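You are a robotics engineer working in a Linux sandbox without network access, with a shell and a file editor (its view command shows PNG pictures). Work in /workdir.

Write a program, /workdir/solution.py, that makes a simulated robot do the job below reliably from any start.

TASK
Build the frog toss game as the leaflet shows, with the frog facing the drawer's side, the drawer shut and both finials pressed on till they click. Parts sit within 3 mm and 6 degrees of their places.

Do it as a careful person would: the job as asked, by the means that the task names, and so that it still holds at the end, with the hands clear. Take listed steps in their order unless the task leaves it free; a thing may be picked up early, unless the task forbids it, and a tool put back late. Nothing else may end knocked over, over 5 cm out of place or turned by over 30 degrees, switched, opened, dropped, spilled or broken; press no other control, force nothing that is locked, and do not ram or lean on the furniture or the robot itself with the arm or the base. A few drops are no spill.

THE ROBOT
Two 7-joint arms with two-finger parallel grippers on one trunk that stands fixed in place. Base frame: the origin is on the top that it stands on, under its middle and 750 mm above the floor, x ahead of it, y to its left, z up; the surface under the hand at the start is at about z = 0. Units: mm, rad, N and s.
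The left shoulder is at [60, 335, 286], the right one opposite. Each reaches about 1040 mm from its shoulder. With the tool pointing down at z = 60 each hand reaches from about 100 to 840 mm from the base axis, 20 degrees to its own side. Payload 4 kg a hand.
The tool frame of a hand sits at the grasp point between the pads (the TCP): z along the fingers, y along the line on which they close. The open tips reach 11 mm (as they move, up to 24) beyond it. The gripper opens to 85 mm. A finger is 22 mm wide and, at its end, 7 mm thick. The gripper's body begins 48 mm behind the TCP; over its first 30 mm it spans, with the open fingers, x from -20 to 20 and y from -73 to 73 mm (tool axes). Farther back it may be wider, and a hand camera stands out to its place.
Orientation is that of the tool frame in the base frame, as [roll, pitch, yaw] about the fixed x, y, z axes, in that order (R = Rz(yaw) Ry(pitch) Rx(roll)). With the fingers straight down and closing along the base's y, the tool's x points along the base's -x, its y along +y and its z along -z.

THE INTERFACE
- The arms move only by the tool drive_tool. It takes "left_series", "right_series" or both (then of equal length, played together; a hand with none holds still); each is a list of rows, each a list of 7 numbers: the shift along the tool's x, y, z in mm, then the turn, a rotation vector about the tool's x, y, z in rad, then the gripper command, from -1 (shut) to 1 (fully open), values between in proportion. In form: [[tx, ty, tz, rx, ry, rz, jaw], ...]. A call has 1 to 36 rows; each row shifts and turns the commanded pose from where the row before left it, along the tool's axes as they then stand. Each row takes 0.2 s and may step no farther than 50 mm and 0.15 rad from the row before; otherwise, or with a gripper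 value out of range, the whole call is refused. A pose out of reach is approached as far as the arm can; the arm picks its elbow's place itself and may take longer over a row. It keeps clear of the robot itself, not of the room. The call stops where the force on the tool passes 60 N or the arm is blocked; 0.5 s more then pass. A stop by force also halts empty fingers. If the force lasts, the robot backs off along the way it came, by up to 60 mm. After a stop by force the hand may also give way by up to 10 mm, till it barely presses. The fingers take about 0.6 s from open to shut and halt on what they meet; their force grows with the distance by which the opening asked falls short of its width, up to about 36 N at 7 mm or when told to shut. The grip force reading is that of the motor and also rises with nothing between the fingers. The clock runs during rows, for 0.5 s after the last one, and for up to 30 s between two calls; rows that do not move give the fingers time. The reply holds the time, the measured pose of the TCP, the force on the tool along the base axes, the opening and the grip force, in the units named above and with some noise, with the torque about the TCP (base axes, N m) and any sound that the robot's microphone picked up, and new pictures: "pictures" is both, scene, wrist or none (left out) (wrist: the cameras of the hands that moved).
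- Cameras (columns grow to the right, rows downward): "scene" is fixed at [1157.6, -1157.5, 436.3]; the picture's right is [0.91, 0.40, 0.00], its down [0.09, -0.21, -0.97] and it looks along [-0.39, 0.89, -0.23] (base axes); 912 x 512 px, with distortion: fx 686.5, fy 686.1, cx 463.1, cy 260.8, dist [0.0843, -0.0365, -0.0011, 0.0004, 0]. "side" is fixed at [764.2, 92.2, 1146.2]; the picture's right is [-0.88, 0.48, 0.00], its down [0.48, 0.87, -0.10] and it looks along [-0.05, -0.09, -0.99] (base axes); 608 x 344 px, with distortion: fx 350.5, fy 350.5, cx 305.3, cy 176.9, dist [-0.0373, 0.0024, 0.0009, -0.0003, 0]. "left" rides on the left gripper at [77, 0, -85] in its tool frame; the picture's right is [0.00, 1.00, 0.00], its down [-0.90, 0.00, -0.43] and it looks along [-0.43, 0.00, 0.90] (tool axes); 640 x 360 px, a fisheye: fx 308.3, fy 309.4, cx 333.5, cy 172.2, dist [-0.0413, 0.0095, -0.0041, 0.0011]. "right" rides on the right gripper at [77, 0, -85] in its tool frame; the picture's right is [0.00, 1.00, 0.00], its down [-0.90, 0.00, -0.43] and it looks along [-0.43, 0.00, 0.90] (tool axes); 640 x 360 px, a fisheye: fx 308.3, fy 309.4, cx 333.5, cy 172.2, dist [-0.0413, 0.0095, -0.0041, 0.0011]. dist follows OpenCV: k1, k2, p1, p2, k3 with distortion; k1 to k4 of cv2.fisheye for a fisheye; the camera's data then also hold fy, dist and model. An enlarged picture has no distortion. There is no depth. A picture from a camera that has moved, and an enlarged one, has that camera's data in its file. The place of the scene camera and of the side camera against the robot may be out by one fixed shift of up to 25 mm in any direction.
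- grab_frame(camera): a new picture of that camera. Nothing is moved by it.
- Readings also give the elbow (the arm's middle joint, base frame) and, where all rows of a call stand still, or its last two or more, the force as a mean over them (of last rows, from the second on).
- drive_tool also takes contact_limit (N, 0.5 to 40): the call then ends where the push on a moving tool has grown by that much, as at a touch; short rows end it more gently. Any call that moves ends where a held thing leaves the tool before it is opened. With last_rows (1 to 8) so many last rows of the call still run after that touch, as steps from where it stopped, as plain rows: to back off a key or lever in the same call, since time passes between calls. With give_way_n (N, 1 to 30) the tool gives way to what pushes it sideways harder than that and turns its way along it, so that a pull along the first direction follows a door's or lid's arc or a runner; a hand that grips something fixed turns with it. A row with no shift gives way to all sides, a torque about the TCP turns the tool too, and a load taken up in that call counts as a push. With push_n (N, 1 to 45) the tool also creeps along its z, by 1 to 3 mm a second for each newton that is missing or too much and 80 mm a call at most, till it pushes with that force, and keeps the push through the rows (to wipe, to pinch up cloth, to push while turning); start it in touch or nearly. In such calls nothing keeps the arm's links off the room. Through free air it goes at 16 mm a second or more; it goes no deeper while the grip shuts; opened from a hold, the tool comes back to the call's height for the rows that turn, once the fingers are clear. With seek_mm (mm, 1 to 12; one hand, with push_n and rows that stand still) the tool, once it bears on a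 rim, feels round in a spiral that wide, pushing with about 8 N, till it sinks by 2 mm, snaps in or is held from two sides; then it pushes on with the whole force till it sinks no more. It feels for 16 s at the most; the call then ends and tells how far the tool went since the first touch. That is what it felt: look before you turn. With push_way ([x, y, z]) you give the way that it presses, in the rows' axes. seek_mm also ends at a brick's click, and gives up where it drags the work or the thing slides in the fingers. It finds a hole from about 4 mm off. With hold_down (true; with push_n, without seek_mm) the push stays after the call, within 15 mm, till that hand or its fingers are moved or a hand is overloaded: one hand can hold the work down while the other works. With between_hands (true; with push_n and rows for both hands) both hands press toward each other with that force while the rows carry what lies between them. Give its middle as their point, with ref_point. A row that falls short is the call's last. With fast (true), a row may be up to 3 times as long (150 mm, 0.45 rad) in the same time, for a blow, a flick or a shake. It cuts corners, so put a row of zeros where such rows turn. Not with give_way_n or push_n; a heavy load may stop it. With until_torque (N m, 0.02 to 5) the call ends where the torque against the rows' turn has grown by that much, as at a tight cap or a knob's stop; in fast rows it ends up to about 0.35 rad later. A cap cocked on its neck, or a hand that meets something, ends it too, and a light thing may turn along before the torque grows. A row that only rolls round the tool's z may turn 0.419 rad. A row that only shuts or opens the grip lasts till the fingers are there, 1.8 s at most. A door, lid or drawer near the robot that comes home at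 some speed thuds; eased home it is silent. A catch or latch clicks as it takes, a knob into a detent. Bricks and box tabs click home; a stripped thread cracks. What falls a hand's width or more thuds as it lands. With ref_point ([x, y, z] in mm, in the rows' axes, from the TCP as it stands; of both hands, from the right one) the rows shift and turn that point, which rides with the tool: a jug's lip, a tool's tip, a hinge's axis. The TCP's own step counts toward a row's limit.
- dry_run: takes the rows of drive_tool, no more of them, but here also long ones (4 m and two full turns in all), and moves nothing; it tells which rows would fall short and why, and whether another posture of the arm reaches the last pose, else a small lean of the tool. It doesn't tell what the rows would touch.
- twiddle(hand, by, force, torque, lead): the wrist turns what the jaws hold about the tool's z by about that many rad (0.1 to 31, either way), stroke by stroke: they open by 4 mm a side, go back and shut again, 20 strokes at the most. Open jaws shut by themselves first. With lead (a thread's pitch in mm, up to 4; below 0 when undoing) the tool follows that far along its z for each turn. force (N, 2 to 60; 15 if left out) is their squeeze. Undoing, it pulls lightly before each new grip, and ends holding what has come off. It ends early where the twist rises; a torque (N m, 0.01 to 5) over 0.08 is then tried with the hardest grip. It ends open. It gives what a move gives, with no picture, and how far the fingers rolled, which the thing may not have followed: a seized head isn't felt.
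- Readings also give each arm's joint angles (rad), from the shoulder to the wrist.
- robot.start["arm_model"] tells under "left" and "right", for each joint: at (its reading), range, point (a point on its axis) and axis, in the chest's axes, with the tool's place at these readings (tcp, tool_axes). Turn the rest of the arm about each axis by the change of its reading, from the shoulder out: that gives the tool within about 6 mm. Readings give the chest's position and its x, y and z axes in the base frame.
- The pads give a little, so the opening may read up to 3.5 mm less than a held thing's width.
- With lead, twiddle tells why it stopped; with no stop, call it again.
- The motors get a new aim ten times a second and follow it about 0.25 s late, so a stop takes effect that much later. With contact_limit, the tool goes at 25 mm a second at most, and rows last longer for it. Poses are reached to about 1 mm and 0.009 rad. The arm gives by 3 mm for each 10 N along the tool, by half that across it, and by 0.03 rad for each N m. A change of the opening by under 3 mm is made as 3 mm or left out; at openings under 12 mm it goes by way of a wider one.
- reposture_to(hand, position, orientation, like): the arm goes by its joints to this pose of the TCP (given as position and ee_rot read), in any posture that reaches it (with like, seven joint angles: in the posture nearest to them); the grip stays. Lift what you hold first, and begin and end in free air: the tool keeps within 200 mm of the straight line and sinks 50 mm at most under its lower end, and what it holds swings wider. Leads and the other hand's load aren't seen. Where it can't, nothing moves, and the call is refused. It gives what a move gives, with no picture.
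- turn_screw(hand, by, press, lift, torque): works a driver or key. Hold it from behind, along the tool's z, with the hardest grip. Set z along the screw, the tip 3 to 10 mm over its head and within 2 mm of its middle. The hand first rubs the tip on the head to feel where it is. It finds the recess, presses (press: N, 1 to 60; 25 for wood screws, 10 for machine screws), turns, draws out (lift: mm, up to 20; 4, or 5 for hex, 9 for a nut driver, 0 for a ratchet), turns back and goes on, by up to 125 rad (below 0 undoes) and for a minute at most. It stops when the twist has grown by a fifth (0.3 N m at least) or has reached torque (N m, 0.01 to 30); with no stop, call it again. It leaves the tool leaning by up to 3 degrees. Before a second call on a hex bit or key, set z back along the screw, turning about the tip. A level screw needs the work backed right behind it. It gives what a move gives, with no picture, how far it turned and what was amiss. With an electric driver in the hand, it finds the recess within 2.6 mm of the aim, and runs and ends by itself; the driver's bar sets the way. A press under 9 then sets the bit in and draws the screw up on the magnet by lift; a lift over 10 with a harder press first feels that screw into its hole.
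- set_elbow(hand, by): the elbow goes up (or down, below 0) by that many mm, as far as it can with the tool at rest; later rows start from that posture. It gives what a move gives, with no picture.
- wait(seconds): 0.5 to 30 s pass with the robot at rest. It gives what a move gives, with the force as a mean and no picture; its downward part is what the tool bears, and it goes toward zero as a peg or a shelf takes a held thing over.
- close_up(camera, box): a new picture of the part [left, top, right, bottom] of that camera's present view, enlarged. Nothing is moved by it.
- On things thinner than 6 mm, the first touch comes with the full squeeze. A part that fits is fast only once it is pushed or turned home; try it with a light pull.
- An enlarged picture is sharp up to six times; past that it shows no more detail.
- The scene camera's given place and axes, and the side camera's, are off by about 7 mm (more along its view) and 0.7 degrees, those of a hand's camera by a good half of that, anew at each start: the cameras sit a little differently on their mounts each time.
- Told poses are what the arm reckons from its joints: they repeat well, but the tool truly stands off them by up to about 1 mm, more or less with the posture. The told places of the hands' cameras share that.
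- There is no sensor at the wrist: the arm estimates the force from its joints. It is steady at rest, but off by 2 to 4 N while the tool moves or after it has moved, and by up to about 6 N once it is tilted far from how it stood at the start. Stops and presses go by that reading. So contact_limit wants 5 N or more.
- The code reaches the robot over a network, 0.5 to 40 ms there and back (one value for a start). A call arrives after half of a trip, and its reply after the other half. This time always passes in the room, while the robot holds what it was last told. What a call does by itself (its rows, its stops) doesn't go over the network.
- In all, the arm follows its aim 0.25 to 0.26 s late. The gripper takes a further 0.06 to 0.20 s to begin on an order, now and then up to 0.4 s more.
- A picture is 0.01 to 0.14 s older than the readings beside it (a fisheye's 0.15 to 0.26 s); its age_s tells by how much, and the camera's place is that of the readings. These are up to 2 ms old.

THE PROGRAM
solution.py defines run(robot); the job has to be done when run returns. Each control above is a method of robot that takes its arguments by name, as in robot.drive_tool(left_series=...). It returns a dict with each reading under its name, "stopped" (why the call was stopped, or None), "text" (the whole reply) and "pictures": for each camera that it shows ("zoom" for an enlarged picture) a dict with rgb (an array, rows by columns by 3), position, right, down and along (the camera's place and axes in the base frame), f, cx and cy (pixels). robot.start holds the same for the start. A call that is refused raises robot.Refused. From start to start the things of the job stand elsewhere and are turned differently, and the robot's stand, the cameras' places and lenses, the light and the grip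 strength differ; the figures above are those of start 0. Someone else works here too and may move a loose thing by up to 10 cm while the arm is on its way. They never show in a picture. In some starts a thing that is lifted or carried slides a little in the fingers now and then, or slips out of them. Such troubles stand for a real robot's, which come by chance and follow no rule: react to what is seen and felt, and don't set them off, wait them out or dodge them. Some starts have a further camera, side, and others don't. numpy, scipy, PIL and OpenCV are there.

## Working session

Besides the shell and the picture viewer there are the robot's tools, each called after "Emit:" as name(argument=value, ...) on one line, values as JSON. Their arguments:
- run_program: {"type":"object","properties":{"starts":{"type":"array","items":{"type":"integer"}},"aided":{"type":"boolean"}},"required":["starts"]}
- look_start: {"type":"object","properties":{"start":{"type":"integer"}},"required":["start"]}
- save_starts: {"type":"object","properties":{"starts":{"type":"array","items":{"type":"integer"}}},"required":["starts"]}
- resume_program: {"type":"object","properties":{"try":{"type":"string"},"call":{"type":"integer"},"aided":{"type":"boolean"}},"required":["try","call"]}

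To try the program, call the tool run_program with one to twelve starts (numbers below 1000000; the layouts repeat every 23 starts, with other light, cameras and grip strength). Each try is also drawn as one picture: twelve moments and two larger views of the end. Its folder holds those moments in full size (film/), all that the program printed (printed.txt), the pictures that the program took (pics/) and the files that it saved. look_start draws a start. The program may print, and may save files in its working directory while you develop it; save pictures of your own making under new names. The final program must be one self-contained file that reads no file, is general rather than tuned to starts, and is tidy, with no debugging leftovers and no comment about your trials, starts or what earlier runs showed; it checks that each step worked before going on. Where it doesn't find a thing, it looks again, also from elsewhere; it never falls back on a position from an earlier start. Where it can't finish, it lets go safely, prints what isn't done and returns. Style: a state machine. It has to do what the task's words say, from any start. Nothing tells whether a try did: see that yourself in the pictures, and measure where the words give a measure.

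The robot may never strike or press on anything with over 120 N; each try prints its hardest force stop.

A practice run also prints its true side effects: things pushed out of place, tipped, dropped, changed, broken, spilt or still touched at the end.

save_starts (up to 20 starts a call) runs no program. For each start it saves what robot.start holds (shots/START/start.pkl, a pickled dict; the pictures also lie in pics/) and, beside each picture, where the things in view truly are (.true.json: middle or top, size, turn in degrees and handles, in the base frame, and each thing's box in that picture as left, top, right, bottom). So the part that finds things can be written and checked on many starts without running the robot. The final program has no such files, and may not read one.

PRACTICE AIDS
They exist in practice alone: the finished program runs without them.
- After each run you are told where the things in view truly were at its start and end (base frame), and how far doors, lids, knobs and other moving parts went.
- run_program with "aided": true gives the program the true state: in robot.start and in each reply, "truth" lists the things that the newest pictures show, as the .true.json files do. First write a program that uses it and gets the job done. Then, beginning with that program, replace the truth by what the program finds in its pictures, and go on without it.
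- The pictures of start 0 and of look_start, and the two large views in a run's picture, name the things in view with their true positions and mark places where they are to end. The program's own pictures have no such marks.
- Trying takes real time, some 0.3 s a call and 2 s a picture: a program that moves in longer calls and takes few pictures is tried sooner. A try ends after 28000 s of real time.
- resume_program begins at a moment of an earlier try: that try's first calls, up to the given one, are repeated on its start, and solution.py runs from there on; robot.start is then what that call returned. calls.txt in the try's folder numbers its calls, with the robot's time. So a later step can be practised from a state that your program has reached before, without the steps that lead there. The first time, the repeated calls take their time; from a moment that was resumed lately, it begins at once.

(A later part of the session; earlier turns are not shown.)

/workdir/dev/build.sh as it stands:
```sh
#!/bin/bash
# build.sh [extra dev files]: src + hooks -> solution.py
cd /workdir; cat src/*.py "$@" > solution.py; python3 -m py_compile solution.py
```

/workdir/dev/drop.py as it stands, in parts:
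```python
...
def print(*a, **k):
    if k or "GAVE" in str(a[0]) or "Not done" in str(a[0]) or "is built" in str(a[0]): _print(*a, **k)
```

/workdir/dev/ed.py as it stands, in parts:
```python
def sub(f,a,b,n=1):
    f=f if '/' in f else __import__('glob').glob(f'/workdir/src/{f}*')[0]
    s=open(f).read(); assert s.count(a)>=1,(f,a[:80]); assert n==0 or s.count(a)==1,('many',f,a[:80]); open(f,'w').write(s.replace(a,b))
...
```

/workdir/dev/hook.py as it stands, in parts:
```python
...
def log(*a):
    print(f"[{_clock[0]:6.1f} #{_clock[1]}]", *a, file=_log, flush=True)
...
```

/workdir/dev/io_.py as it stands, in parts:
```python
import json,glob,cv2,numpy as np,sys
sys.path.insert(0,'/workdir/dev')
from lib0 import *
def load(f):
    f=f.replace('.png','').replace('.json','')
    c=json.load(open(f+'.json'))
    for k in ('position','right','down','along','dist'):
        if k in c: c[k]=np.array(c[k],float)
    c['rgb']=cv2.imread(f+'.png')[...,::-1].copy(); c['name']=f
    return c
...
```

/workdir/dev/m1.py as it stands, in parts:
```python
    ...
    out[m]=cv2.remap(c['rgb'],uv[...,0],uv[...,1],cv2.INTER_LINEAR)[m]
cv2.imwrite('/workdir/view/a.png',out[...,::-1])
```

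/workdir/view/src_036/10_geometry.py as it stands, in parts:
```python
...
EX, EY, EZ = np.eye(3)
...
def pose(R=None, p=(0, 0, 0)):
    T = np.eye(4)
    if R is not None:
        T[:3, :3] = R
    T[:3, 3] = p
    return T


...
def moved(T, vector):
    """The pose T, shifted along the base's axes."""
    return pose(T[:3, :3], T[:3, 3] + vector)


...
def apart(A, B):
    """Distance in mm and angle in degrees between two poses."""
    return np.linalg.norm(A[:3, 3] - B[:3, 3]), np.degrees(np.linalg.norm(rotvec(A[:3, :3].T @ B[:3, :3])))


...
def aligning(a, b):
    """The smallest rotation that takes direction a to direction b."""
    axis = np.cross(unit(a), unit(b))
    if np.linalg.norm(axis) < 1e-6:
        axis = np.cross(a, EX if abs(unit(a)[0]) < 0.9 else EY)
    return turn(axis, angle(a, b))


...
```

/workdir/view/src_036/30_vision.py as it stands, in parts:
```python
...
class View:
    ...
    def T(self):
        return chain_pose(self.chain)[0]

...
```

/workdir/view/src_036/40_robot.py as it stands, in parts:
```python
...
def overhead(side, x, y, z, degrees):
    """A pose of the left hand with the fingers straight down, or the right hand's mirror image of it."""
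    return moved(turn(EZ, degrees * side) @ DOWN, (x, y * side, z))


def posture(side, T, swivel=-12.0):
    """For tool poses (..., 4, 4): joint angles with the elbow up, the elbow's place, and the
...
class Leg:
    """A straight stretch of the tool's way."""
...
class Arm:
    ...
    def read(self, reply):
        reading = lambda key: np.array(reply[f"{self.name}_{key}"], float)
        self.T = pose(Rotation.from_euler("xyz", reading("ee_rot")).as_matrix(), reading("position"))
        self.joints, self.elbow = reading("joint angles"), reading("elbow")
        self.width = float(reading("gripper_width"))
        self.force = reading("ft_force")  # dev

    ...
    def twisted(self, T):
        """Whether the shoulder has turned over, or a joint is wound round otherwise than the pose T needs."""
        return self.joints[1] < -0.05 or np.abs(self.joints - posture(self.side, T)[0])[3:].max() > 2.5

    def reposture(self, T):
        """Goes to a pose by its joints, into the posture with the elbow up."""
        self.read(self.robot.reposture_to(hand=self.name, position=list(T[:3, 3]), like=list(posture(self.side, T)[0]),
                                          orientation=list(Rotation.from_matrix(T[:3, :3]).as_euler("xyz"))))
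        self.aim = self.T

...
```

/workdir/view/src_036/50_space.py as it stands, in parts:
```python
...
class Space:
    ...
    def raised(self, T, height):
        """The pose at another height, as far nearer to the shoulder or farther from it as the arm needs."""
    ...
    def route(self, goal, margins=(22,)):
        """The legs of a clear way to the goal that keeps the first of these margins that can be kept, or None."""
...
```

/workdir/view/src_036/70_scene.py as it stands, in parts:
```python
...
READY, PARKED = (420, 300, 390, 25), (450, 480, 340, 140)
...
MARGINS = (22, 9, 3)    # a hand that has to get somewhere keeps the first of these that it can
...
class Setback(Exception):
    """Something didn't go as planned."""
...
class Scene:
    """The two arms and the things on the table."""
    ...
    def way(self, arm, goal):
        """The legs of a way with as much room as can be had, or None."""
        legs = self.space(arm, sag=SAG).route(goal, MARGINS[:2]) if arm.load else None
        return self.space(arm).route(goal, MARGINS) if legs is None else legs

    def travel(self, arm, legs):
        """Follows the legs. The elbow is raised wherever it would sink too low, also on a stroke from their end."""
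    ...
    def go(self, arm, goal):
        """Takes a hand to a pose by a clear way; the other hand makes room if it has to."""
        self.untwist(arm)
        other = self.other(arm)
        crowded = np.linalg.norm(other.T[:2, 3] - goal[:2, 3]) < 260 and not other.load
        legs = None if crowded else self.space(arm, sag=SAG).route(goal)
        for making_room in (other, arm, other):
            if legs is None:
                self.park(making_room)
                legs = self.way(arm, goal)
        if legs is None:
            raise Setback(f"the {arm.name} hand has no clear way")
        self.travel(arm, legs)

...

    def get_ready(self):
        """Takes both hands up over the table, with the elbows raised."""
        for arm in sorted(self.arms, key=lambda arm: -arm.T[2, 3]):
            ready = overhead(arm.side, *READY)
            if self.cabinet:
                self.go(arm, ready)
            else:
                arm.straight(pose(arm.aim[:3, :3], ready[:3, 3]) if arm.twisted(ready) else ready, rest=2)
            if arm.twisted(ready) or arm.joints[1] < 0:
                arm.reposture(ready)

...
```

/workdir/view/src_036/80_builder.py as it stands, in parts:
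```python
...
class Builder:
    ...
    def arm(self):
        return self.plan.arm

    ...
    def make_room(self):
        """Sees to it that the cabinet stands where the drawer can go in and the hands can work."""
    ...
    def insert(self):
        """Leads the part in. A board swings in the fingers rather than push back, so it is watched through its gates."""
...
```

```bash
cd /workdir && cat dev/ed.py | head -20; grep -n "leaflet" src/20_shapes.py src/35_finding.py | head; grep -n "untwist\|\.park(" src/*.py
python3 - <<'E'
import re
p='/workdir/src/70_scene.py'; s=open(p).read()
old=s[s.index('        for making_room in (other, arm, other):'):s.index('    def get_ready(self):')]
new='''        for make_room, hand in ((self.park, other), (self.park, arm), (self.park, other), (self.change_posture, arm)):
            if legs is None:
                make_room(hand)
                legs = self.way(arm, goal)
        if legs is None:
            raise Setback(f"the {arm.name} hand has no clear way")
        self.travel(arm, legs)

    def park(self, arm):
        self.untwist(arm)
        self.travel(arm, self.way(arm, overhead(arm.side, *PARKED)))

    def untwist(self, arm):
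        if arm.twisted(arm.T):
            self.change_posture(arm)

    def change_posture(self, arm):
        """The hand goes up into free air by any way that the joints allow, and there the arm takes its usual posture."""
        space, parked, height = self.space(arm), overhead(arm.side, *PARKED), max(PARKED[2], arm.aim[2, 3])
        ways = (space.route(T, MARGINS) for T in (parked, pose(arm.aim[:3, :3], parked[:3, 3]), space.raised(arm.aim, height)))
        straight_up = [Leg(arm.aim, moved(arm.aim, (height - arm.aim[2, 3]) * EZ))]
        self.travel(arm, next((legs for legs in ways if legs is not None), straight_up))
        log("change posture", arm.name, arm.T[:3, 3], arm.joints)  # dev
        if arm.twisted(parked) or apart(arm.T, parked)[1] > 5:
            arm.reposture(parked)

'''
s=s.replace(old,new); open(p,'w').write(s)
E
sed -n 78,118p src/70_scene.py
```

```text
def sub(f,a,b,n=1):
    f=f if '/' in f else __import__('glob').glob(f'/workdir/src/{f}*')[0]
    s=open(f).read(); assert s.count(a)>=1,(f,a[:80]); assert n==0 or s.count(a)==1,('many',f,a[:80]); open(f,'w').write(s.replace(a,b))
def cut(f,start,end,new):
    """replaces from start up to (not including) end"""
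    f=f if '/' in f else __import__('glob').glob(f'/workdir/src/{f}*')[0]
    s=open(f).read(); i=s.index(start); j=s.index(end,i+1) if end else len(s); open(f,'w').write(s[:i]+new+s[j:])
src/20_shapes.py:124:def leaflet_shape():
src/20_shapes.py:135:          "brass tray": brass_tray_shape(), "wood tray": wood_tray_shape(), "leaflet": leaflet_shape()}
src/20_shapes.py:184:def leaflet_steps():
src/35_finding.py:125:def find_leaflet(views, backdrops, green, others):
src/35_finding.py:128:    return settle(views, "leaflet", places, FLAT, others, (20, 14, 8, 4), outline_only=True)
src/70_scene.py:83:        self.untwist(arm)
src/70_scene.py:89:                self.park(making_room)
src/70_scene.py:98:    def untwist(self, arm):
src/70_scene.py:126:        self.untwist(arm)
src/70_scene.py:150:                self.park(self.other(arm))
src/80_builder.py:342:        scene.park(taker)
src/80_builder.py:369:        scene.park(giver)
src/80_builder.py:646:                self.scene.park(arm)
            poses = poses[count:]
        arm.resettle()

    def go(self, arm, goal):
        """Takes a hand to a pose by a clear way; the other hand makes room if it has to."""
        self.untwist(arm)
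        other = self.other(arm)
        crowded = np.linalg.norm(other.T[:2, 3] - goal[:2, 3]) < 260 and not other.load
        legs = None if crowded else self.space(arm, sag=SAG).route(goal)
        for make_room, hand in ((self.park, other), (self.park, arm), (self.park, other), (self.change_posture, arm)):
            if legs is None:
                make_room(hand)
                legs = self.way(arm, goal)
        if legs is None:
            raise Setback(f"the {arm.name} hand has no clear way")
        self.travel(arm, legs)

    def park(self, arm):
        self.untwist(arm)
        self.travel(arm, self.way(arm, overhead(arm.side, *PARKED)))

    def untwist(self, arm):
        if arm.twisted(arm.T):
            self.change_posture(arm)

    def change_posture(self, arm):
        """The hand goes up into free air by any way that the joints allow, and there the arm takes its usual posture."""
        space, parked, height = self.space(arm), overhead(arm.side, *PARKED), max(PARKED[2], arm.aim[2, 3])
        ways = (space.route(T, MARGINS) for T in (parked, pose(arm.aim[:3, :3], parked[:3, 3]), space.raised(arm.aim, height)))
        straight_up = [Leg(arm.aim, moved(arm.aim, (height - arm.aim[2, 3]) * EZ))]
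        self.travel(arm, next((legs for legs in ways if legs is not None), straight_up))
        log("change posture", arm.name, arm.T[:3, 3], arm.joints)  # dev
        if arm.twisted(parked) or apart(arm.T, parked)[1] > 5:
            arm.reposture(parked)

    def get_ready(self):
        """Takes both hands up over the table, with the elbows raised."""
        for arm in sorted(self.arms, key=lambda arm: -arm.T[2, 3]):
            ready = overhead(arm.side, *READY)
            if self.cabinet:
                self.go(arm, ready)
```

```bash
cd /workdir && sed -n 124,133p src/20_shapes.py && python3 - <<'E'
import sys; sys.path.insert(0,'/workdir/dev')
from ed import *
sub('70','''        if arm.twisted(parked) or apart(arm.T, parked)[1] > 5:
            arm.reposture(parked)
''','''        arm.reposture(parked)
''')
E
cat > /tmp/x.py <<'E'

DONE, UNTIL = 9, 9
_fresh = run
def run(robot):
    robot.start = dict(robot.wait(seconds=0.5))
    robot.start["pictures"] = {n: robot.grab_frame(camera=n)["pictures"][n] for n in ("left", "right")}
    s = Scene(robot); arm = s.arms[0]
    s.untwist(arm)
    print("after", arm.T[:3, 3], arm.joints, arm.twisted(arm.T))
    _fresh(robot)
E
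dev/build.sh dev/hook.py dev/fresh.py /tmp/x.py
```

```text
def leaflet_shape():
    """Origin: at the middle of its front edge; it leans back toward +y."""
    sheet = [(x, y, z) for x in (-210.5, 210.5) for y, z in ((0, 3.5), (3, 3.5), (150, 266), (153, 266), (153, 264))]
    prop = [(x, y, z) for x in (-120, 120) for y, z in ((4, 3), (151, 264), (153, 264), (190, 3))]
    return Shape([box(210.5, (0, 193), (0, 3.5), WHITE), Solid(sheet, UNKNOWN), Solid(prop, WHITE)], 5.0)


SHAPES = {"cabinet": cabinet_shape(), "drawer": drawer_shape(), "frog": frog_shape(), "wheel": wheel_shape(),
          "bridge": bridge_shape(), "tall post": post_shape(110, True), "short post": post_shape(45, False),
          "back board": board_shape(221, 106, 106), "front rail": board_shape(221, 30, 30),
```

Emit:
resume_program(try="036_start406", call=1555)

```text
start 406: the program crashed; ended at 858 s after 54 calls; force stops 0; side effects: none; picture: runs/038_start406/film.png
truly, at the start (base frame, mm): frog game cabinet middle [431.0, -54.0, 48.0], turned 15.0 degrees; short post middle [213.0, 125.0, 38.0], turned -135.0 degrees; short post middle [305.0, 171.0, 38.0], turned 88.0 degrees; tall post middle [373.0, 192.0, 77.0], turned 133.0 degrees; tall post middle [420.0, 236.0, 77.0], turned 133.0 degrees; back board middle [222.0, 318.0, 61.0], turned -137.0 degrees; front rail middle [250.0, 287.0, 23.0], turned -137.0 degrees; side fence middle [305.0, 280.0, 58.0], turned -137.0 degrees; side fence middle [333.0, 249.0, 58.0], turned -137.0 degrees; brass bridge middle [605.0, -132.0, 27.0], turned 76.0 degrees; brass bridge middle [795.0, -96.0, 27.0], turned 77.0 degrees; brass frog middle [718.0, -92.0, 40.0], turned 136.0 degrees; paddle wheel middle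 [706.0, -176.0, 30.0], turned 136.0 degrees; token drawer middle [640.0, -328.0, 30.0], turned 142.0 degrees; finial middle [847.0, -159.0, 20.0], turned 79.0 degrees; finial middle [763.0, -216.0, 20.0], turned -116.0 degrees
truly, at the end (base frame, mm): frog game cabinet middle [409.0, -91.0, 48.0], turned 140.0 degrees; short post middle [550.0, -103.0, 83.0], turned 141.0 degrees; short post middle [372.0, 46.0, 83.0], turned -130.0 degrees; tall post middle [446.0, -227.0, 120.0], turned 50.0 degrees; tall post middle [268.0, -78.0, 120.0], turned -40.0 degrees; back board middle [232.0, 327.0, 61.0], turned -137.0 degrees; front rail middle [250.0, 287.0, 23.0], turned -137.0 degrees; side fence middle [305.0, 280.0, 58.0], turned -137.0 degrees; side fence middle [333.0, 249.0, 58.0], turned -137.0 degrees; brass bridge middle [481.0, -104.0, 82.0], turned -40.0 degrees; brass bridge middle [383.0, -22.0, 82.0], turned -39.0 degrees; brass frog middle [387.0, -116.0, 88.0], turned 141.0 degrees; paddle wheel middle [435.0, -60.0, 88.0], turned 140.0 degrees; token drawer middle [432.0, -63.0, 32.0], turned 140.0 degrees; finial middle [846.0, -159.0, 20.0], turned 79.0 degrees; finial middle [763.0, -216.0, 20.0], turned -116.0 degrees
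Traceback (most recent call last):
  File "solution.py", line 3057, in run
    s.untwist(arm)
    ~~~~~~~~~^^^^^
  File "solution.py", line 2075, in untwist
    self.change_posture(arm)
    ~~~~~~~~~~~~~~~~~~~^^^^^
  File "solution.py", line 2084, in change_posture
    arm.reposture(parked)
    ~~~~~~~~~~~~~^^^^^^^^
  File "solution.py", line 1297, in reposture
    self.read(self.robot.reposture_to(hand=self.name, position=list(T[:3, 3]), like=list(posture(self.side, T)[0]),
              ~~~~~~~~~~~~~~~~~~~~~~~^^^^^^^^^^^^^^^^^^^^^^^^^^^^^^^^^^^^^^^^^^^^^^^^^^^^^^^^^^^^^^^^^^^^^^^^^^^^^^
Refused: it found no way there; nothing moved
```

```bash
cd /workdir && cat runs/038_start406/log.txt | cut -c1-200 | tail -4; cat > dev/t47.py <<'E'


def run(robot):
    import time
    robot.start = dict(robot.wait(seconds=0.5))
    robot.start["pictures"] = {n: robot.grab_frame(camera=n)["pictures"][n] for n in ("left", "right")}
    s = Scene(robot); arm = s.arms[0]
    print("ranges", [np.round(j["range"], 2) for j in robot.start["arm_model"]["left"]["joints"]] if "arm_model" in robot.start else None)
    def go(T, like):
        arm.read(robot.reposture_to(hand="left", position=list(T[:3, 3]), like=list(like), orientation=list(Rotation.from_matrix(T[:3, :3]).as_euler("xyz"))))
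        arm.aim = arm.T
    s.travel(arm, s.space(arm).route(s.space(arm).raised(arm.aim, 340), MARGINS))
    T0, q0 = arm.T.copy(), arm.joints.copy()
    print("from", T0[:3, 3], T0[:3, 2], q0, "right", s.arms[1].T[:3, 3])
    down = aligning(T0[:3, 2], -EZ)[:3, :3] @ T0[:3, :3]
    targets = {"same": T0, "same, down": pose(down, T0[:3, 3]), "ready": overhead(1, *READY), "parked": overhead(1, *PARKED),
               "parked pos": pose(T0[:3, :3], PARKED[:3]), "parked pos, down": pose(down, PARKED[:3]), "ready pos, down": pose(down, READY[:3]),
               "ready 140": overhead(1, 420, 300, 390, 140), "low parked": overhead(1, 450, 480, 290, 140), "mid": overhead(1, 470, 300, 300, 120)}
    for name, T in targets.items():
        try:
            go(T, posture(1, T)[0])
        except robot.Refused as e:
            print(name, "REFUSED", posture(1, T)[0], str(e)[:60]); continue
        print(name, "ok", arm.joints, arm.twisted(arm.T))
        try:
            go(T0, q0)
        except robot.Refused as e:
            print("no way back", e); break
        if np.abs(arm.joints - q0).max() > 0.3: print("back differs", arm.joints)
E
dev/build.sh dev/hook.py dev/t47.py
```

```text
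[   0.0 #0] dry left hand would fall short: row 20, 21, 22, 23 (row 20: joint 1, 3 at its end (1 is at the shoulder); short by 20.0 mm and 0.122 r
[   0.0 #0] dry left hand would fall short: row 13, 14, 15 (row 13: joint 1, 3 at its end (1 is at the shoulder); short by 37.0 mm and 0.0 rad; an
[   0.0 #0] resettle left [-0.25 -0.32  0.2 ] 0.13 q [-2.62 -0.11  2.81  1.76  0.29  1.7  -2.61] elbow [40. 39.  4.]
[   0.0 #0] change posture left [257.8 203.2 340.2] [-2.62 -0.11  2.81  1.76  0.29  1.7  -2.61]
```

Emit:
resume_program(try="036_start406", call=1555)

```text
start 406: the program ran to its end; ended at 857 s after 15 calls; force stops 0; side effects: none; picture: runs/039_start406/film.png
truly, at the start (base frame, mm): frog game cabinet middle [431.0, -54.0, 48.0], turned 15.0 degrees; short post middle [213.0, 125.0, 38.0], turned -135.0 degrees; short post middle [305.0, 171.0, 38.0], turned 88.0 degrees; tall post middle [373.0, 192.0, 77.0], turned 133.0 degrees; tall post middle [420.0, 236.0, 77.0], turned 133.0 degrees; back board middle [222.0, 318.0, 61.0], turned -137.0 degrees; front rail middle [250.0, 287.0, 23.0], turned -137.0 degrees; side fence middle [305.0, 280.0, 58.0], turned -137.0 degrees; side fence middle [333.0, 249.0, 58.0], turned -137.0 degrees; brass bridge middle [605.0, -132.0, 27.0], turned 76.0 degrees; brass bridge middle [795.0, -96.0, 27.0], turned 77.0 degrees; brass frog middle [718.0, -92.0, 40.0], turned 136.0 degrees; paddle wheel middle [706.0, -176.0, 30.0], turned 136.0 degrees; token drawer middle [640.0, -328.0, 30.0], turned 142.0 degrees; finial middle [847.0, -159.0, 20.0], turned 79.0 degrees; finial middle [763.0, -216.0, 20.0], turned -116.0 degrees
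truly, at the end (base frame, mm): frog game cabinet middle [409.0, -91.0, 48.0], turned 140.0 degrees; short post middle [550.0, -103.0, 83.0], turned 141.0 degrees; short post middle [372.0, 46.0, 83.0], turned -130.0 degrees; tall post middle [446.0, -227.0, 120.0], turned 50.0 degrees; tall post middle [268.0, -78.0, 120.0], turned -40.0 degrees; back board middle [232.0, 327.0, 61.0], turned -137.0 degrees; front rail middle [250.0, 287.0, 23.0], turned -137.0 degrees; side fence middle [305.0, 280.0, 58.0], turned -137.0 degrees; side fence middle [333.0, 249.0, 58.0], turned -137.0 degrees; brass bridge middle [481.0, -104.0, 82.0], turned -40.0 degrees; brass bridge middle [383.0, -22.0, 82.0], turned -39.0 degrees; brass frog middle [387.0, -116.0, 88.0], turned 141.0 degrees; paddle wheel middle [435.0, -60.0, 88.0], turned 140.0 degrees; token drawer middle [432.0, -63.0, 32.0], turned 140.0 degrees; finial middle [846.0, -159.0, 20.0], turned 79.0 degrees; finial middle [763.0, -216.0, 20.0], turned -116.0 degrees
ranges None
from [257.5 203.4 340.1] [-0.08  0.46 -0.88] [-2.62 -0.11  2.81  1.76  0.29  1.7  -2.61] right [ 420.7 -300.4  389.5]
same REFUSED [ 1.71  0.18  0.98  1.75  0.15  1.67 -2.45] it found no way there; nothing moved
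same, down REFUSED [ 3.01  0.22  2.6   1.91 -0.11  1.42 -2.1 ] it found no way there; nothing moved
ready REFUSED [ 0.86  0.17  0.94  1.47 -0.14  1.57  2.78] it found no way there; nothing moved
parked REFUSED [ 0.05  0.29  0.58  1.45 -0.16  1.44  1.22] it found no way there; nothing moved
parked pos REFUSED [ 0.42  0.3   0.58  1.56  0.33  1.35 -1.66] it found no way there; nothing moved
parked pos, down REFUSED [ 0.05  0.29  0.58  1.45 -0.16  1.44 -1.2 ] it found no way there; nothing moved
ready pos, down REFUSED [ 0.86  0.17  0.94  1.47 -0.14  1.57 -1.65] it found no way there; nothing moved
ready 140 REFUSED [ 0.86  0.17  0.94  1.47 -0.14  1.57  0.77] it found no way there; nothing moved
low parked REFUSED [ 0.05  0.32  0.56  1.58 -0.17  1.29  1.24] it found no way there; nothing moved
mid REFUSED [ 0.51  0.3   0.59  1.58 -0.17  1.32  1.15] it found no way there; nothing moved
```

```bash
cd /workdir && python3 - <<'E'
import pickle, numpy as np, glob, json
np.set_printoptions(precision=2, suppress=True, linewidth=170)
s=pickle.load(open('shots/0/start.pkl','rb'))
m=s['arm_model']['left']
print({k:(v if k!='joints' else '') for k,v in m.items()} if isinstance(m,dict) else type(m))
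for j in (m['joints'] if isinstance(m,dict) and 'joints' in m else m): print(j)
for k in range(23):
    s=pickle.load(open(f'shots/{k}/start.pkl','rb'))
    l,r=np.array(s['left_joint angles']),np.array(s['right_joint angles'])
    if l[1]<0 or r[1]<0 or k==15: print(k,l,r)
E
awk '{print $4}' runs/036_start406/calls.txt | sort | uniq -c; grep -nE "reposture|set_elbow" runs/036_start406/calls.txt; grep -c reposture runs/03[036]*/calls.txt | grep -v ":0"
```

```text
{'at': [0.04416, 0.21834, -0.42115, 1.56504, 0.08919, 1.37864, 2.67018], 'range': [[-3.05433, 3.05433], [-2.19911, 2.19911], [-3.05433, 3.05433], [0.03491, 2.53073], [-3.05433, 3.05433], [-2.04204, 2.04204], [-3.05433, 3.05433]], 'point': [[60.0, 330.0, -128.3], [60.2, 335.4, 0.0], [106.0, 339.7, 205.4], [148.7, 332.0, 411.4], [328.0, 233.0, 371.9], [420.4, 185.4, 351.6], [420.1, 185.2, 184.1]], 'axis': [[0.0, 0.0, -1.0], [0.0441, 0.999, 0.0], [0.2163, -0.0095, 0.9763], [0.4389, 0.8942, -0.0885], [0.8733, -0.4477, -0.1921], [0.456, 0.89, -0.0011], [-0.0015, -0.0004, -1.0]], 'slides': [False, False, False, False, False, False, False], 'tcp': [419.9, 185.1, 42.1], 'tool_axes': [[-1.0, 0.002, 0.0015], [0.002, 1.0, -0.0004], [-0.0015, -0.0004, -1.0]]}
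at
range
point
axis
slides
tcp
tool_axes
1 [ 0.26  0.11 -0.38  1.54  0.04  1.5   2.51] [ 2.09 -0.49  1.29  1.64  0.47  1.64  2.34]
5 [ 0.18  0.41 -0.52  1.46  0.2   1.33  2.43] [ 2.05 -0.53  1.27  1.77  0.5   1.55  2.31]
15 [-0.46  0.34 -1.07  1.68  0.31  1.31  2.47] [-0.11  0.29 -0.7   1.48  0.18  1.45  2.54]
16 [ 0.11  0.36 -0.52  1.54  0.18  1.29  2.49] [ 2.   -0.56  1.2   1.78  0.52  1.58  2.29]
    142 close_up
    318 drive_tool
   2916 dry_run
     15 grab_frame
      1 set_elbow
81:81 110.5 s set_elbow
runs/030_start102/calls.txt:1
```

```bash
cd /workdir && python3 - <<'E'
import json,glob,numpy as np,os
np.set_printoptions(precision=2, suppress=True, linewidth=170)
fs=sorted(glob.glob('runs/036_start406/pics/*.json'),key=lambda f:int(os.path.basename(f).split('_')[0]))
for f in fs[-22:]:
    d=json.load(open(f))
    p,r,dn,a=(np.array(d[k]) for k in ('position','right','down','along'))
    extra=''
    if 'zoom' not in f:
        z=-0.43*dn+0.9*a; x=-0.9*dn-0.43*a; tcp=p-77*x+85*z; w=tcp-309.5*z
        extra=f'tcp {tcp.round()} wrist {w.round()}'
    print(os.path.basename(f),p.round(),a,extra)
E
```

```text
523_left.json [329. 502. 332.] [ 0.22 -0.38 -0.9 ] tcp [375. 440. 248.] wrist [400. 463. 555.]
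528_left.json [162. 213. 310.] [ 0.04  0.06 -1.  ] tcp [175. 188. 199.] wrist [200.  43. 470.]
532_left.json [138. 463. 278.] [ 0.15 -0.01 -0.99] tcp [176. 486. 173.] wrist [227. 585. 461.]
535_left.json [286. 340. 331.] [ 0.09 -0.04 -1.  ] tcp [326. 325. 225.] wrist [427. 293. 515.]
538_zoom.json [254. 385. 308.] [-0.21 -0.03 -0.98] 
541_zoom.json [ 12. 476. 224.] [ 0.19 -0.14 -0.97] 
544_zoom.json [-104.  254.  264.] [ 0.19  0.11 -0.98] 
562_zoom.json [ 61. 115. 264.] [-0.18  0.28 -0.94] 
565_zoom.json [226. 222. 308.] [-0.09  0.1  -0.99] 
602_zoom.json [280. 226. 343.] [-0.02 -0.07 -1.  ] 
854_zoom.json [328. 202. 346.] [-0.   -0.13 -0.99] 
898_zoom.json [ 78. 179. 311.] [ 0.28  0.09 -0.95] 
901_zoom.json [269.  24. 267.] [-0.2   0.18 -0.96] 
906_zoom.json [125.  49. 269.] [ 0.43  0.07 -0.9 ] 
910_zoom.json [216. 137. 347.] [ 0.01  0.03 -1.  ] 
915_left.json [ 60. 181. 333.] [ 0.3   0.19 -0.94] tcp [ 63. 193. 219.] wrist [-141.  108.  436.]
919_left.json [337. 276. 309.] [-0.06  0.01 -1.  ] tcp [342. 247. 199.] wrist [410. 121. 472.]
1108_right.json [259. 108. 332.] [-0.07  0.38 -0.92] tcp [257. 120. 218.] wrist [ 297. -106.  424.]
1111_right.json [186. 109. 332.] [-0.    0.24 -0.97] tcp [204. 109. 219.] wrist [281. -64. 463.]
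1114_right.json [194. 165. 372.] [ 0.01  0.16 -0.99] tcp [200. 151. 258.] wrist [217. -25. 512.]
1217_zoom.json [189. 232. 308.] [-0.08  0.23 -0.97] 
1343_zoom.json [253. 234. 342.] [-0.01  0.04 -1.  ] 
```

```bash
cd /workdir; awk '/def locate_cabinet/,0' src/70_scene.py
```

```text
    def locate_cabinet(self, views):
        if self.cabinet and self.measure(views, (8, 4, 2), spreads=FLAT)[self.cabinet] > 0.55:
            return
        cabinet, share = find_cabinet(views)
        log("cabinet", show(cabinet.T), round(share, 2))  # dev
        if share < 0.4:
            raise Setback("the cabinet wasn't found")
        self.cabinet = self.cabinet or cabinet
        self.cabinet.T = cabinet.T
        self.measure(views, (3, 2), spreads=FLAT)

    def look_for_cabinet(self, arm):
        views = self.look_round(apply(self.cabinet.T, (0, 0, DECK)), None, 3, (), self.cabinet, (300, 360), (50, 65), [arm])
        if not views:
            raise Setback("the cabinet can't be looked at")
        self.locate_cabinet(views)

    def locate_drawer(self, views):
        if self.missing("drawer") > 0:
            drawer, share = find_drawer(views, [Backdrop(view, self.things) for view in views], self.scenery)
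            if share < 0.6 and self.drawer:
                drawer, share = find_fallen_drawer(views, self.drawer.T, self.scenery)
            log("drawer", show(drawer.T), round(share, 2))  # dev
            if share > (0.6 if self.drawer else 0.5):
                self.drawer = drawer
                self.loose.append(drawer)

    def locate_fixtures(self, views):
        """Finds the trays and the leaflet, unless they are where they were."""
        if self.fixtures and all(settle(views, b.name, [b.T], (0.1, 0.02), [other for other in self.scenery if other is not b], (2,))[1] > 0.4
                                 for b in self.fixtures):
            return
        self.fixtures = []
        backdrops = [Backdrop(view, self.things) for view in views]
        green = bare_table(backdrops, self.table)
        for name in HOLDERS:
            self.fixtures.append(find_tray(views, backdrops, name, green, self.scenery)[0])
            log(name, show(self.fixtures[-1].T))  # dev
        backdrops = [Backdrop(view, self.things) for view in views]
        self.fixtures.append(find_leaflet(views, backdrops, bare_table(backdrops, self.table), self.scenery)[0])

    def suppose_in_holders(self):
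        """Large parts are looked for in their holders first."""
        self.loose += [part for name in KINDS if name not in SMALL_PARTS and self.missing(name) > 0 for part in self.in_holders(name)
                       if all(np.linalg.norm(part.middle - other.middle) > 25 for other in self.loose)]

    def in_holders(self, name):
        return [Body(SHAPES[name], tray.T @ T, name) for tray in self.fixtures
                for kind, T in HOLDERS.get(tray.name, ()) if kind == name]

    def calibrate(self, views):
        """Works out how the cameras sit on their mounts, from close views of the cabinet as well."""
        point = apply(self.cabinet.T, (0, 0, DECK))
        for arm in self.arms:
            views = views + self.look_round(point, 330, 2, (), self.cabinet, (330,), (50, 65), [arm])
        trays = [(tray, [Joint(tray.T, *FLAT)]) for tray in self.fixtures if tray.name in HOLDERS]
        wood_tray, (joint,) = trays[-1]
        held = [(part, [joint, inv(wood_tray.T) @ part.T]) for part in self.loose if KINDS[part.name][0] in (RED, WHITE)]
        joints = [chain[0] for _, chain in trays] + [arm.mount for arm in self.arms]
        self.measure(views, (3, 2), trays + held, joints, FLAT, most=100)
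        for arm in self.arms:
            arm.mount.spread /= 50
            arm.mount.reset(arm.mount.T)
        log("calibrated", *[np.r_[arm.mount.T[:3, 3], np.degrees(rotvec(arm.mount.T))] for arm in self.arms])  # dev

    def confirm_parts(self, views, parts):
        """Forgets those of some loose parts that the views don't show where they are thought to be."""
        for part in parts:
            others = [body for body in self.scenery if body is not part]
            found, share = settle(views, part.name, spins(part), (1.5, 2), others, (3, 2))
            log("confirm", part.name, np.array(apart(found.T, part.T)), round(share, 2))  # dev
            if share < (0.45 if KINDS[part.name][0] in (WHITE, WOOD) else 0.6):
                self.loose.remove(part)
            elif part.name not in SMALL_PARTS:
                part.T = found.T

    def wanted(self, colour):
        return [name for name, kind in KINDS.items() if kind[0] == colour and self.missing(name) > 0]

    def lumps_in(self, views, colours, low, high):
        backdrops = [Backdrop(view, self.scenery) for view in views]
        return [lump for colour in colours for lump in find_lumps(backdrops, colour, self.things, self.table, low, high)]

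    def find_parts(self, views, low, high):
        """Finds the missing parts that lie within a box. What it can't make out stays an obstacle."""
        waiting = self.lumps_in(views, [colour for colour in (BRASS, RED, WHITE) if self.wanted(colour)], low, high)
        self.lumps = [lump for lump in self.lumps if ((lump.middle < low) | (lump.middle > high)).any()] + waiting
        log("lumps", [(l.colour, l.middle.round(), len(l.points)) for l in waiting])  # dev
        for _ in range(16):
            waiting = [lump for lump in waiting if self.wanted(lump.colour)]
            if not waiting:
                break
            lump = max(waiting, key=lambda lump: (lump.colour, len(lump.points)))
            waiting.remove(lump)
            close = self.identify(lump, views)
            if close:
                rest = self.lumps_in(close + views, [lump.colour], lump.points.min(0) - 4, lump.points.max(0) + 5)
                self.lumps = [other for other in self.lumps if other is not lump and not other.belongs_to(self.loose[-1])] + rest
                waiting = [other for other in waiting + rest if other in self.lumps]
        self.lumps = [lump for lump in self.lumps if self.wanted(lump.colour)]

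    def identify(self, lump, wide):
        """Looks at a lump till it knows a part in it. Gives the close views if it does."""
        views = []
        for count in (3, 5):
            views = self.look_round(lump.middle, max(130, lump.size + 45), count, views, lump.body)
            hull = Hull(lump, views + wide, self.scenery)
            for name in self.wanted(lump.colour) if len(views) > 1 else ():
                guesses = hull.poses(name, 10) + [part.T for part in self.in_holders(name)
                                                  if np.linalg.norm(part.middle - lump.middle) < 25]
                guesses += poses_in_plane(lump, name, 40) if lump.colour == WHITE and count > 3 else []
                part, share = recognise(views, name, guesses, self.scenery) if guesses else (None, 0)
                log("identify", lump.middle.round(), len(views), name, len(guesses), round(share, 2), part and show(part.T))  # dev
                if share > good_fit(name, views) and (count > 3 or np.ptp(np.sort(spin_scores(views, part, self.scenery))[2:]) > 0.6):
                    snap("found", views[:2], [part], self.scenery)  # dev
                    self.loose.append(part)
                    return views
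            if not hull.filled.any():
                break
        return None

    def search(self, point):
        """Looks for the missing parts round a point. What fell there may have knocked others over."""
        point = np.r_[point[:2], 30]
        views = self.look_round(point + 50 * EZ, None, 5, (), self.cabinet, (260, 330), (50, 62, 75))
        self.confirm_parts(views, [part for part in self.loose if np.abs(part.middle - point).max() < 140])
        self.locate_drawer(views)
        self.find_parts(views, point - (170, 170, 28), point + (170, 170, 110))

    def look_again(self, part, guesses=()):
        """Looks where a part should be. Tells whether it is there; if not, it is forgotten."""
        views = self.look_round(part.middle, 2 * part.shape.radius + 70, 3, (), part)
        self.loose.remove(part)
        near = settle(views, part.name, [part.T], (6, 20), self.scenery, (9, 6))[0].T
        found, share = recognise(views, part.name, [near, *spins(part), *guesses], self.scenery)
        log("look again", part.name, round(share, 2), found and np.array(apart(found.T, part.T)))  # dev
        if share > (good_fit(part.name, views) if part.name in SMALL_PARTS else 0.55):
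            part.T = found.T
            self.loose.append(part)
        return part in self.loose
```

```bash
cd /workdir && python3 - <<'E'
import json,glob,numpy as np,os,cv2
fs=sorted(glob.glob('runs/036_start406/pics/*.png'),key=lambda f:int(os.path.basename(f).split('_')[0]))
fs=[f for f in fs if 505<=int(os.path.basename(f).split('_')[0])<=565]
ims=[]
for f in fs:
    im=cv2.imread(f); h=230; im=cv2.resize(im,(int(im.shape[1]*h/im.shape[0]),h),interpolation=cv2.INTER_AREA)
    cv2.putText(im,os.path.basename(f)[:-4],(4,16),0,0.55,(0,255,255),2); ims.append(im)
rows=[];cur=[];w=0
for im in ims:
    if w+im.shape[1]>1300: rows.append(cur);cur=[];w=0
    cur.append(im);w+=im.shape[1]
rows.append(cur)
out=np.vstack([np.pad(np.hstack(r),((0,0),(0,1300-sum(i.shape[1] for i in r)),(0,0))) for r in rows])
cv2.imwrite('view/a.png',out); print(out.shape,len(fs))
E
```

```text
(920, 1300, 3) 13
```

View /workdir/view/a.png

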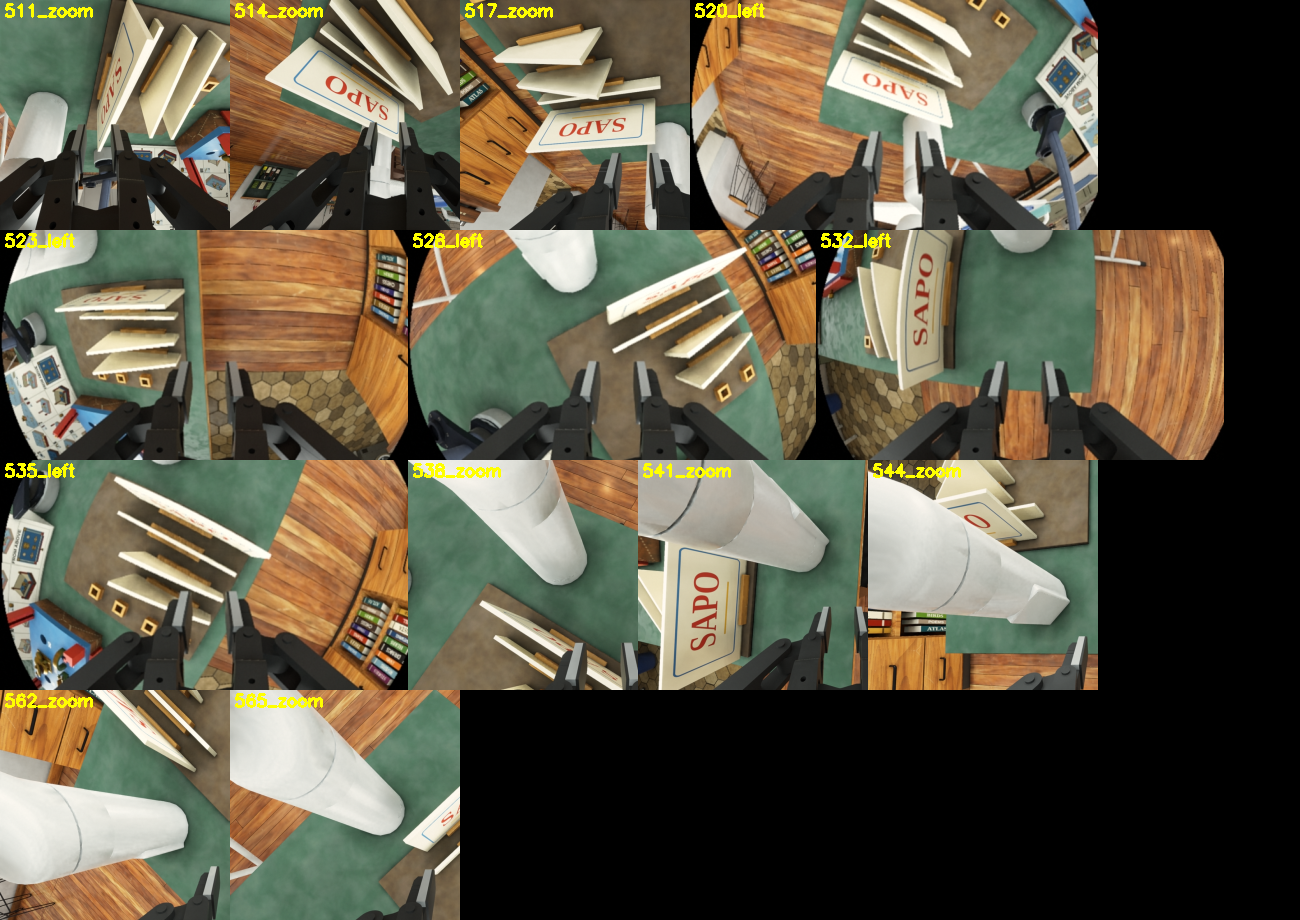

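```bash
cd /workdir; grep -n "self.things\|scene.things" src/*.py | cut -c1-150; awk '/^class Backdrop/,/^def bare_table/' src/3*.py | head -50; awk '/^def find_lumps/,/^class Hull/' src/35_finding.py | head -40; awk '/^def cabinet_places/,/^def cabinet_plan/' src/60_grasps.py; awk '/^def lathe/,/^$/' src/10_geometry.py; sed -n '/^class Body/,/^$/p' src/10_geometry.py
```

```text
src/70_scene.py:39:        return self.things + [lump.body for lump in self.lumps]
src/70_scene.py:43:        return ([self.table] if self.table else []) + self.things
src/70_scene.py:46:        return KINDS[name][1] - sum(part.name == name for part in self.things)
src/70_scene.py:152:        hidden_by = [b for b in self.things if b is not body]
src/70_scene.py:225:            drawer, share = find_drawer(views, [Backdrop(view, self.things) for view in views], self.scenery)
src/70_scene.py:239:        backdrops = [Backdrop(view, self.things) for view in views]
src/70_scene.py:244:        backdrops = [Backdrop(view, self.things) for view in views]
src/70_scene.py:287:        return [lump for colour in colours for lump in find_lumps(backdrops, colour, self.things, self.table, low, high)]
class Backdrop:
    """What one view shows of the known bodies, worked out on a coarse grid of its pixels."""

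    def __init__(self, view, bodies):
        self.view, self.T = view, view.T
        self.stride = 4 if view.lens.model == "fisheye" else 6
        pixels = np.stack(np.meshgrid(*[np.arange(0.0, n + self.stride, self.stride) for n in view.lens.size]), -1)
        rays = view.lens.rays(pixels).reshape(-1, 3) @ self.T[:3, :3].T
        depth, _, colour, _ = cast(self.T[:3, 3], rays, bodies + view.robot_parts)
        depth, self.colour = depth.reshape(pixels.shape[:2]), colour.reshape(pixels.shape[:2])
        self.depth = np.minimum(ndimage.maximum_filter(depth, 2) + 1, ndimage.minimum_filter(depth, 3) + 15)
        light, tray = view.sample(pixels).sum(-1), self.colour == BROWN
        self.too_light_for_tray = tray & (light > 1.5 * np.percentile(light[tray], 30)) if tray.any() else tray

    def evidence(self, points, colour, lenient=False):
        """For each point: whether the view shows it, how well it matches the colour (if lenient, it or
        what is right beside it), and whether what lies behind it might look the same."""
        local = apply(inv(self.T), points)
        pixels = self.view.lens.project(local)
        seen = self.view.lens.inside(pixels)
        pixels = np.where(seen[:, None], pixels, 0)
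        cell, pixel = tuple(np.rint(pixels / self.stride).astype(int).T[::-1]), np.rint(pixels).astype(int)
        seen &= np.linalg.norm(local, axis=1) < self.depth[cell]
        doubtful = ndimage.binary_dilation(CONFUSABLE[colour][self.colour] & ~self.too_light_for_tray, np.ones((3, 3)))[cell]
        match = matches(self.view.smooth, colour)
        if lenient:
            match = cv2.dilate(match, np.ones((2 * self.stride - 5,) * 2, np.uint8))
        return seen, match[pixel[:, 1], pixel[:, 0]], doubtful


def top_view(backdrops, colour, z, unseen=0.0):
    """A chart of how well the level z matches the colour, as a mean over the views."""
    points = np.c_[CHART.reshape(-1, 2), np.full(CHART[..., 0].size, z)]
    total, count = 0.3 * unseen, 0.3
    for backdrop in backdrops:
        seen, match, _ = backdrop.evidence(points, colour)
        total, count = total + seen * ramp(match, 0.4, 0.9), count + seen
    return (total / count).reshape(CHART.shape[:2]).astype(np.float32)


def chart_places(layers, count, turns=range(0, 360, 4)):
    """The best poses of a pattern. A layer is a chart and rectangles (x, y, weight), the later over the earlier."""
    reach = int(max(np.abs(corners(x, y, 0)).max() for _, patches in layers for x, y, _ in patches) * 1.42 / CELL) + 1
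    offsets = np.stack(np.meshgrid(*[np.arange(-reach, reach + 1) * CELL] * 2, indexing="ij"), -1)
    scores = np.zeros((len(turns),) + CHART.shape[:2], np.float32)
    for k, degrees in enumerate(turns):
        local = offsets @ turn(EZ, degrees)[:2, :2]
        for chart, patches in layers:
            kernel, free = np.zeros(local.shape[:2], np.float32), True
            for x, y, weight in patches[::-1]:
def find_lumps(backdrops, colour, bodies, table, low, high):
    """Lumps of a colour over the table within a box, the largest first."""
    points = lattice(low, high, 4.0)
    over = within(table, points, -10)
    filled = np.zeros(over.shape, bool)
    filled[over] = coloured_space(backdrops, points[over], colour, bodies, 0.0) > 0.6
    labels, _ = ndimage.label(ndimage.binary_dilation(filled), np.ones((3, 3, 3)))
    groups = [points[where][filled[where] & (labels[where] == k + 1)] for k, where in enumerate(ndimage.find_objects(labels))]
    groups.sort(key=len, reverse=True)
    return [Lump(group, colour) for group in groups if len(group) * 4.0 ** 3 > (12000 if colour == WHITE else 900)]


def even_turns(count):
    """Rotations spread evenly over all there are."""
    s = np.arange(count) + 0.5
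    r, q, a, b = np.sqrt(s / count), np.sqrt(1 - s / count), 2 * np.pi * s / 2 ** 0.5, 2 * np.pi * s / 1.533751168755
    return Rotation.from_quat(np.c_[r * np.sin(a), r * np.cos(a), q * np.sin(b), q * np.cos(b)]).as_matrix()


def scattered(points, count, apart_by=0.0):
    """Some of the points, each as far as can be from those before it."""
    chosen, distance = [0], np.linalg.norm(points - points[0], axis=1)
    while len(chosen) < count and distance.max() > apart_by:
        chosen.append(distance.argmax())
        distance = np.minimum(distance, np.linalg.norm(points - points[chosen[-1]], axis=1))
    return points[chosen]


@functools.lru_cache(maxsize=None)
def skin(name):
    """Points on the part's surface where it has its main colour."""
    shape = SHAPES[name]
    painted = Shape([s for s in shape.solids if s.colour == KINDS[name][0]], 2.0).marks
    return scattered(painted[shape.clearance(painted) > -0.3], 60)


def misfit(name, A, B):
    """How far two poses of a part are apart (mm, degrees), given that some turns don't change it."""
    middle = shift(*SHAPES[name].middle)
    return min((apart(A @ middle, B @ S @ middle) for S in KINDS[name][2]), key=lambda d: d[1])
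def cabinet_places(cabinet, table, bodies, cost_of_moving):
    """Places with room for building and for the drawer's way in, the best first, each with the things in the way."""
    grid = lattice((380, -200, -180), (640, 201, 180), 10.0).reshape(-1, 3)
    grid = np.vstack([(*cabinet.T[:2, 3], heading(cabinet.T)), grid])
    c, s = np.cos(np.radians(grid[:, 2])), np.sin(np.radians(grid[:, 2]))
    swing = np.abs((grid[:, 2] - heading(cabinet.T) + 180) % 360 - 180)
    cost = (np.linalg.norm(grid[:, :2] - cabinet.T[:2, 3], axis=1) / 10 + swing / 12 + np.abs(grid[:, 1]) / 10
            + np.maximum(np.abs(grid[:, 0] - 470) - 40, 0) / 4)
    cost[1:] += cost_of_moving
    for x, y in corners(130, 95, 0)[::2, :2]:
        cost[~within(table, grid[:, :2] + np.c_[c * x - s * y, s * x + c * y], 15)] = np.inf
    for body in bodies:     # a large part has to be put in by a hand that can fetch it
        sides = [side for side in SIDES if beyond_reach(side, apply(body.T, (0, 28, 0))[:2], 675) <= 0] or SIDES
        for x, y, reach in FARTHEST.get(body.name, ()):
            spots = grid[:, :2] + np.c_[c * x - s * y, s * x + c * y]
            cost += np.clip(2 * np.min([beyond_reach(side, spots, reach) for side in sides], axis=0), 0, 100)
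    in_the_way = {}
    for body in bodies:
        marks = apply(body.T, cover(body.shape.solids, 16, 0)[:, :3])
        marks = marks[np.unique(np.c_[np.rint(marks[:, :2] / 8), marks[:, 2] > TRAY + 1.5], axis=0, return_index=True)[1]]
        marks, live = marks[marks[:, 2] < 150], np.flatnonzero(np.isfinite(cost))
        offset = (marks[None, :, :2] - grid[live, None, :2]).astype(np.float32)
        x = np.abs(offset[..., 0] * c[live, None] + offset[..., 1] * s[live, None])
        y = offset[..., 1] * c[live, None] - offset[..., 0] * s[live, None]
        gap = np.maximum(x - 130, np.abs(y) - 95)
        lane = np.maximum(x - 105, np.abs(y + 190) - 95)[:, (marks[:, 2] > TRAY + 1.5) | (body.name not in HOLDERS)].min(1, initial=99)
        near = np.minimum(gap.min(1), 99 if body.name == "drawer" else lane)
        cost[live] += np.maximum(30 - near, 0) / 5 + np.maximum(70 - gap[:, marks[:, 2] > 100].min(1, initial=99), 0) / 8
        in_the_way[body] = set(live[near < 10])
        cost[live[near < 10]] += 60 if body.name in SMALL_PARTS else np.inf
    return [(shift(*grid[k, :2]) @ turn(EZ, grid[k, 2]), [b for b in bodies if k in in_the_way[b]])
            for k in np.argsort(cost)[:300] if np.isfinite(cost[k])]


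def cabinet_plan(arms, cabinet, place, bodies, barred):
def lathe(profile, colour, at=np.eye(4), sides=24):
    """A solid of revolution about z; the profile lists (radius, height)."""
    a = np.arange(sides) * 2 * np.pi / sides
    rings = [np.c_[r * np.cos(a), r * np.sin(a), np.full(sides, z)] for r, z in profile]
    return Solid(apply(at, np.vstack(rings)), colour, smooth=True)

class Body:
    """A shape at a pose."""
```

```bash
cd /workdir && python3 - <<'E'
import json,numpy as np,cv2
ims=[]
for f in ('520_left','528_left','915_left','1108_right'):
    d=json.load(open(f'runs/036_start406/pics/{f}.json')); im=cv2.imread(f'runs/036_start406/pics/{f}.png')
    R=np.array([d['right'],d['down'],d['along']]); p=np.array(d['position'])
    K=np.array([[d['f'],0,d['cx']],[0,d['fy'],d['cy']],[0,0,1]]); D=np.array(d['dist'],float)
    def draw(c,r,zs,col):
        for z in zs:
            a=np.linspace(0,2*np.pi,60); P=(np.c_[c[0]+r*np.cos(a),c[1]+r*np.sin(a),z+0*a]-p)@R.T
            P=P[P[:,2]>20]
            if len(P):
                for u in cv2.fisheye.projectPoints(P[None],np.zeros(3),np.zeros(3),K,D)[0][0]: cv2.circle(im,(int(u[0]),int(u[1])),1,col,-1)
    draw((60,330),48,(0,60,120,180),(0,0,255)); draw((0,0),45,(0,100,200),(255,0,255)); draw((60,-330),48,(0,100,200),(0,0,255))
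    ims.append(im)
cv2.imwrite('view/a.png',np.vstack([np.hstack(ims[:2]),np.hstack(ims[2:])]))
E
```

```text
(no output)
```

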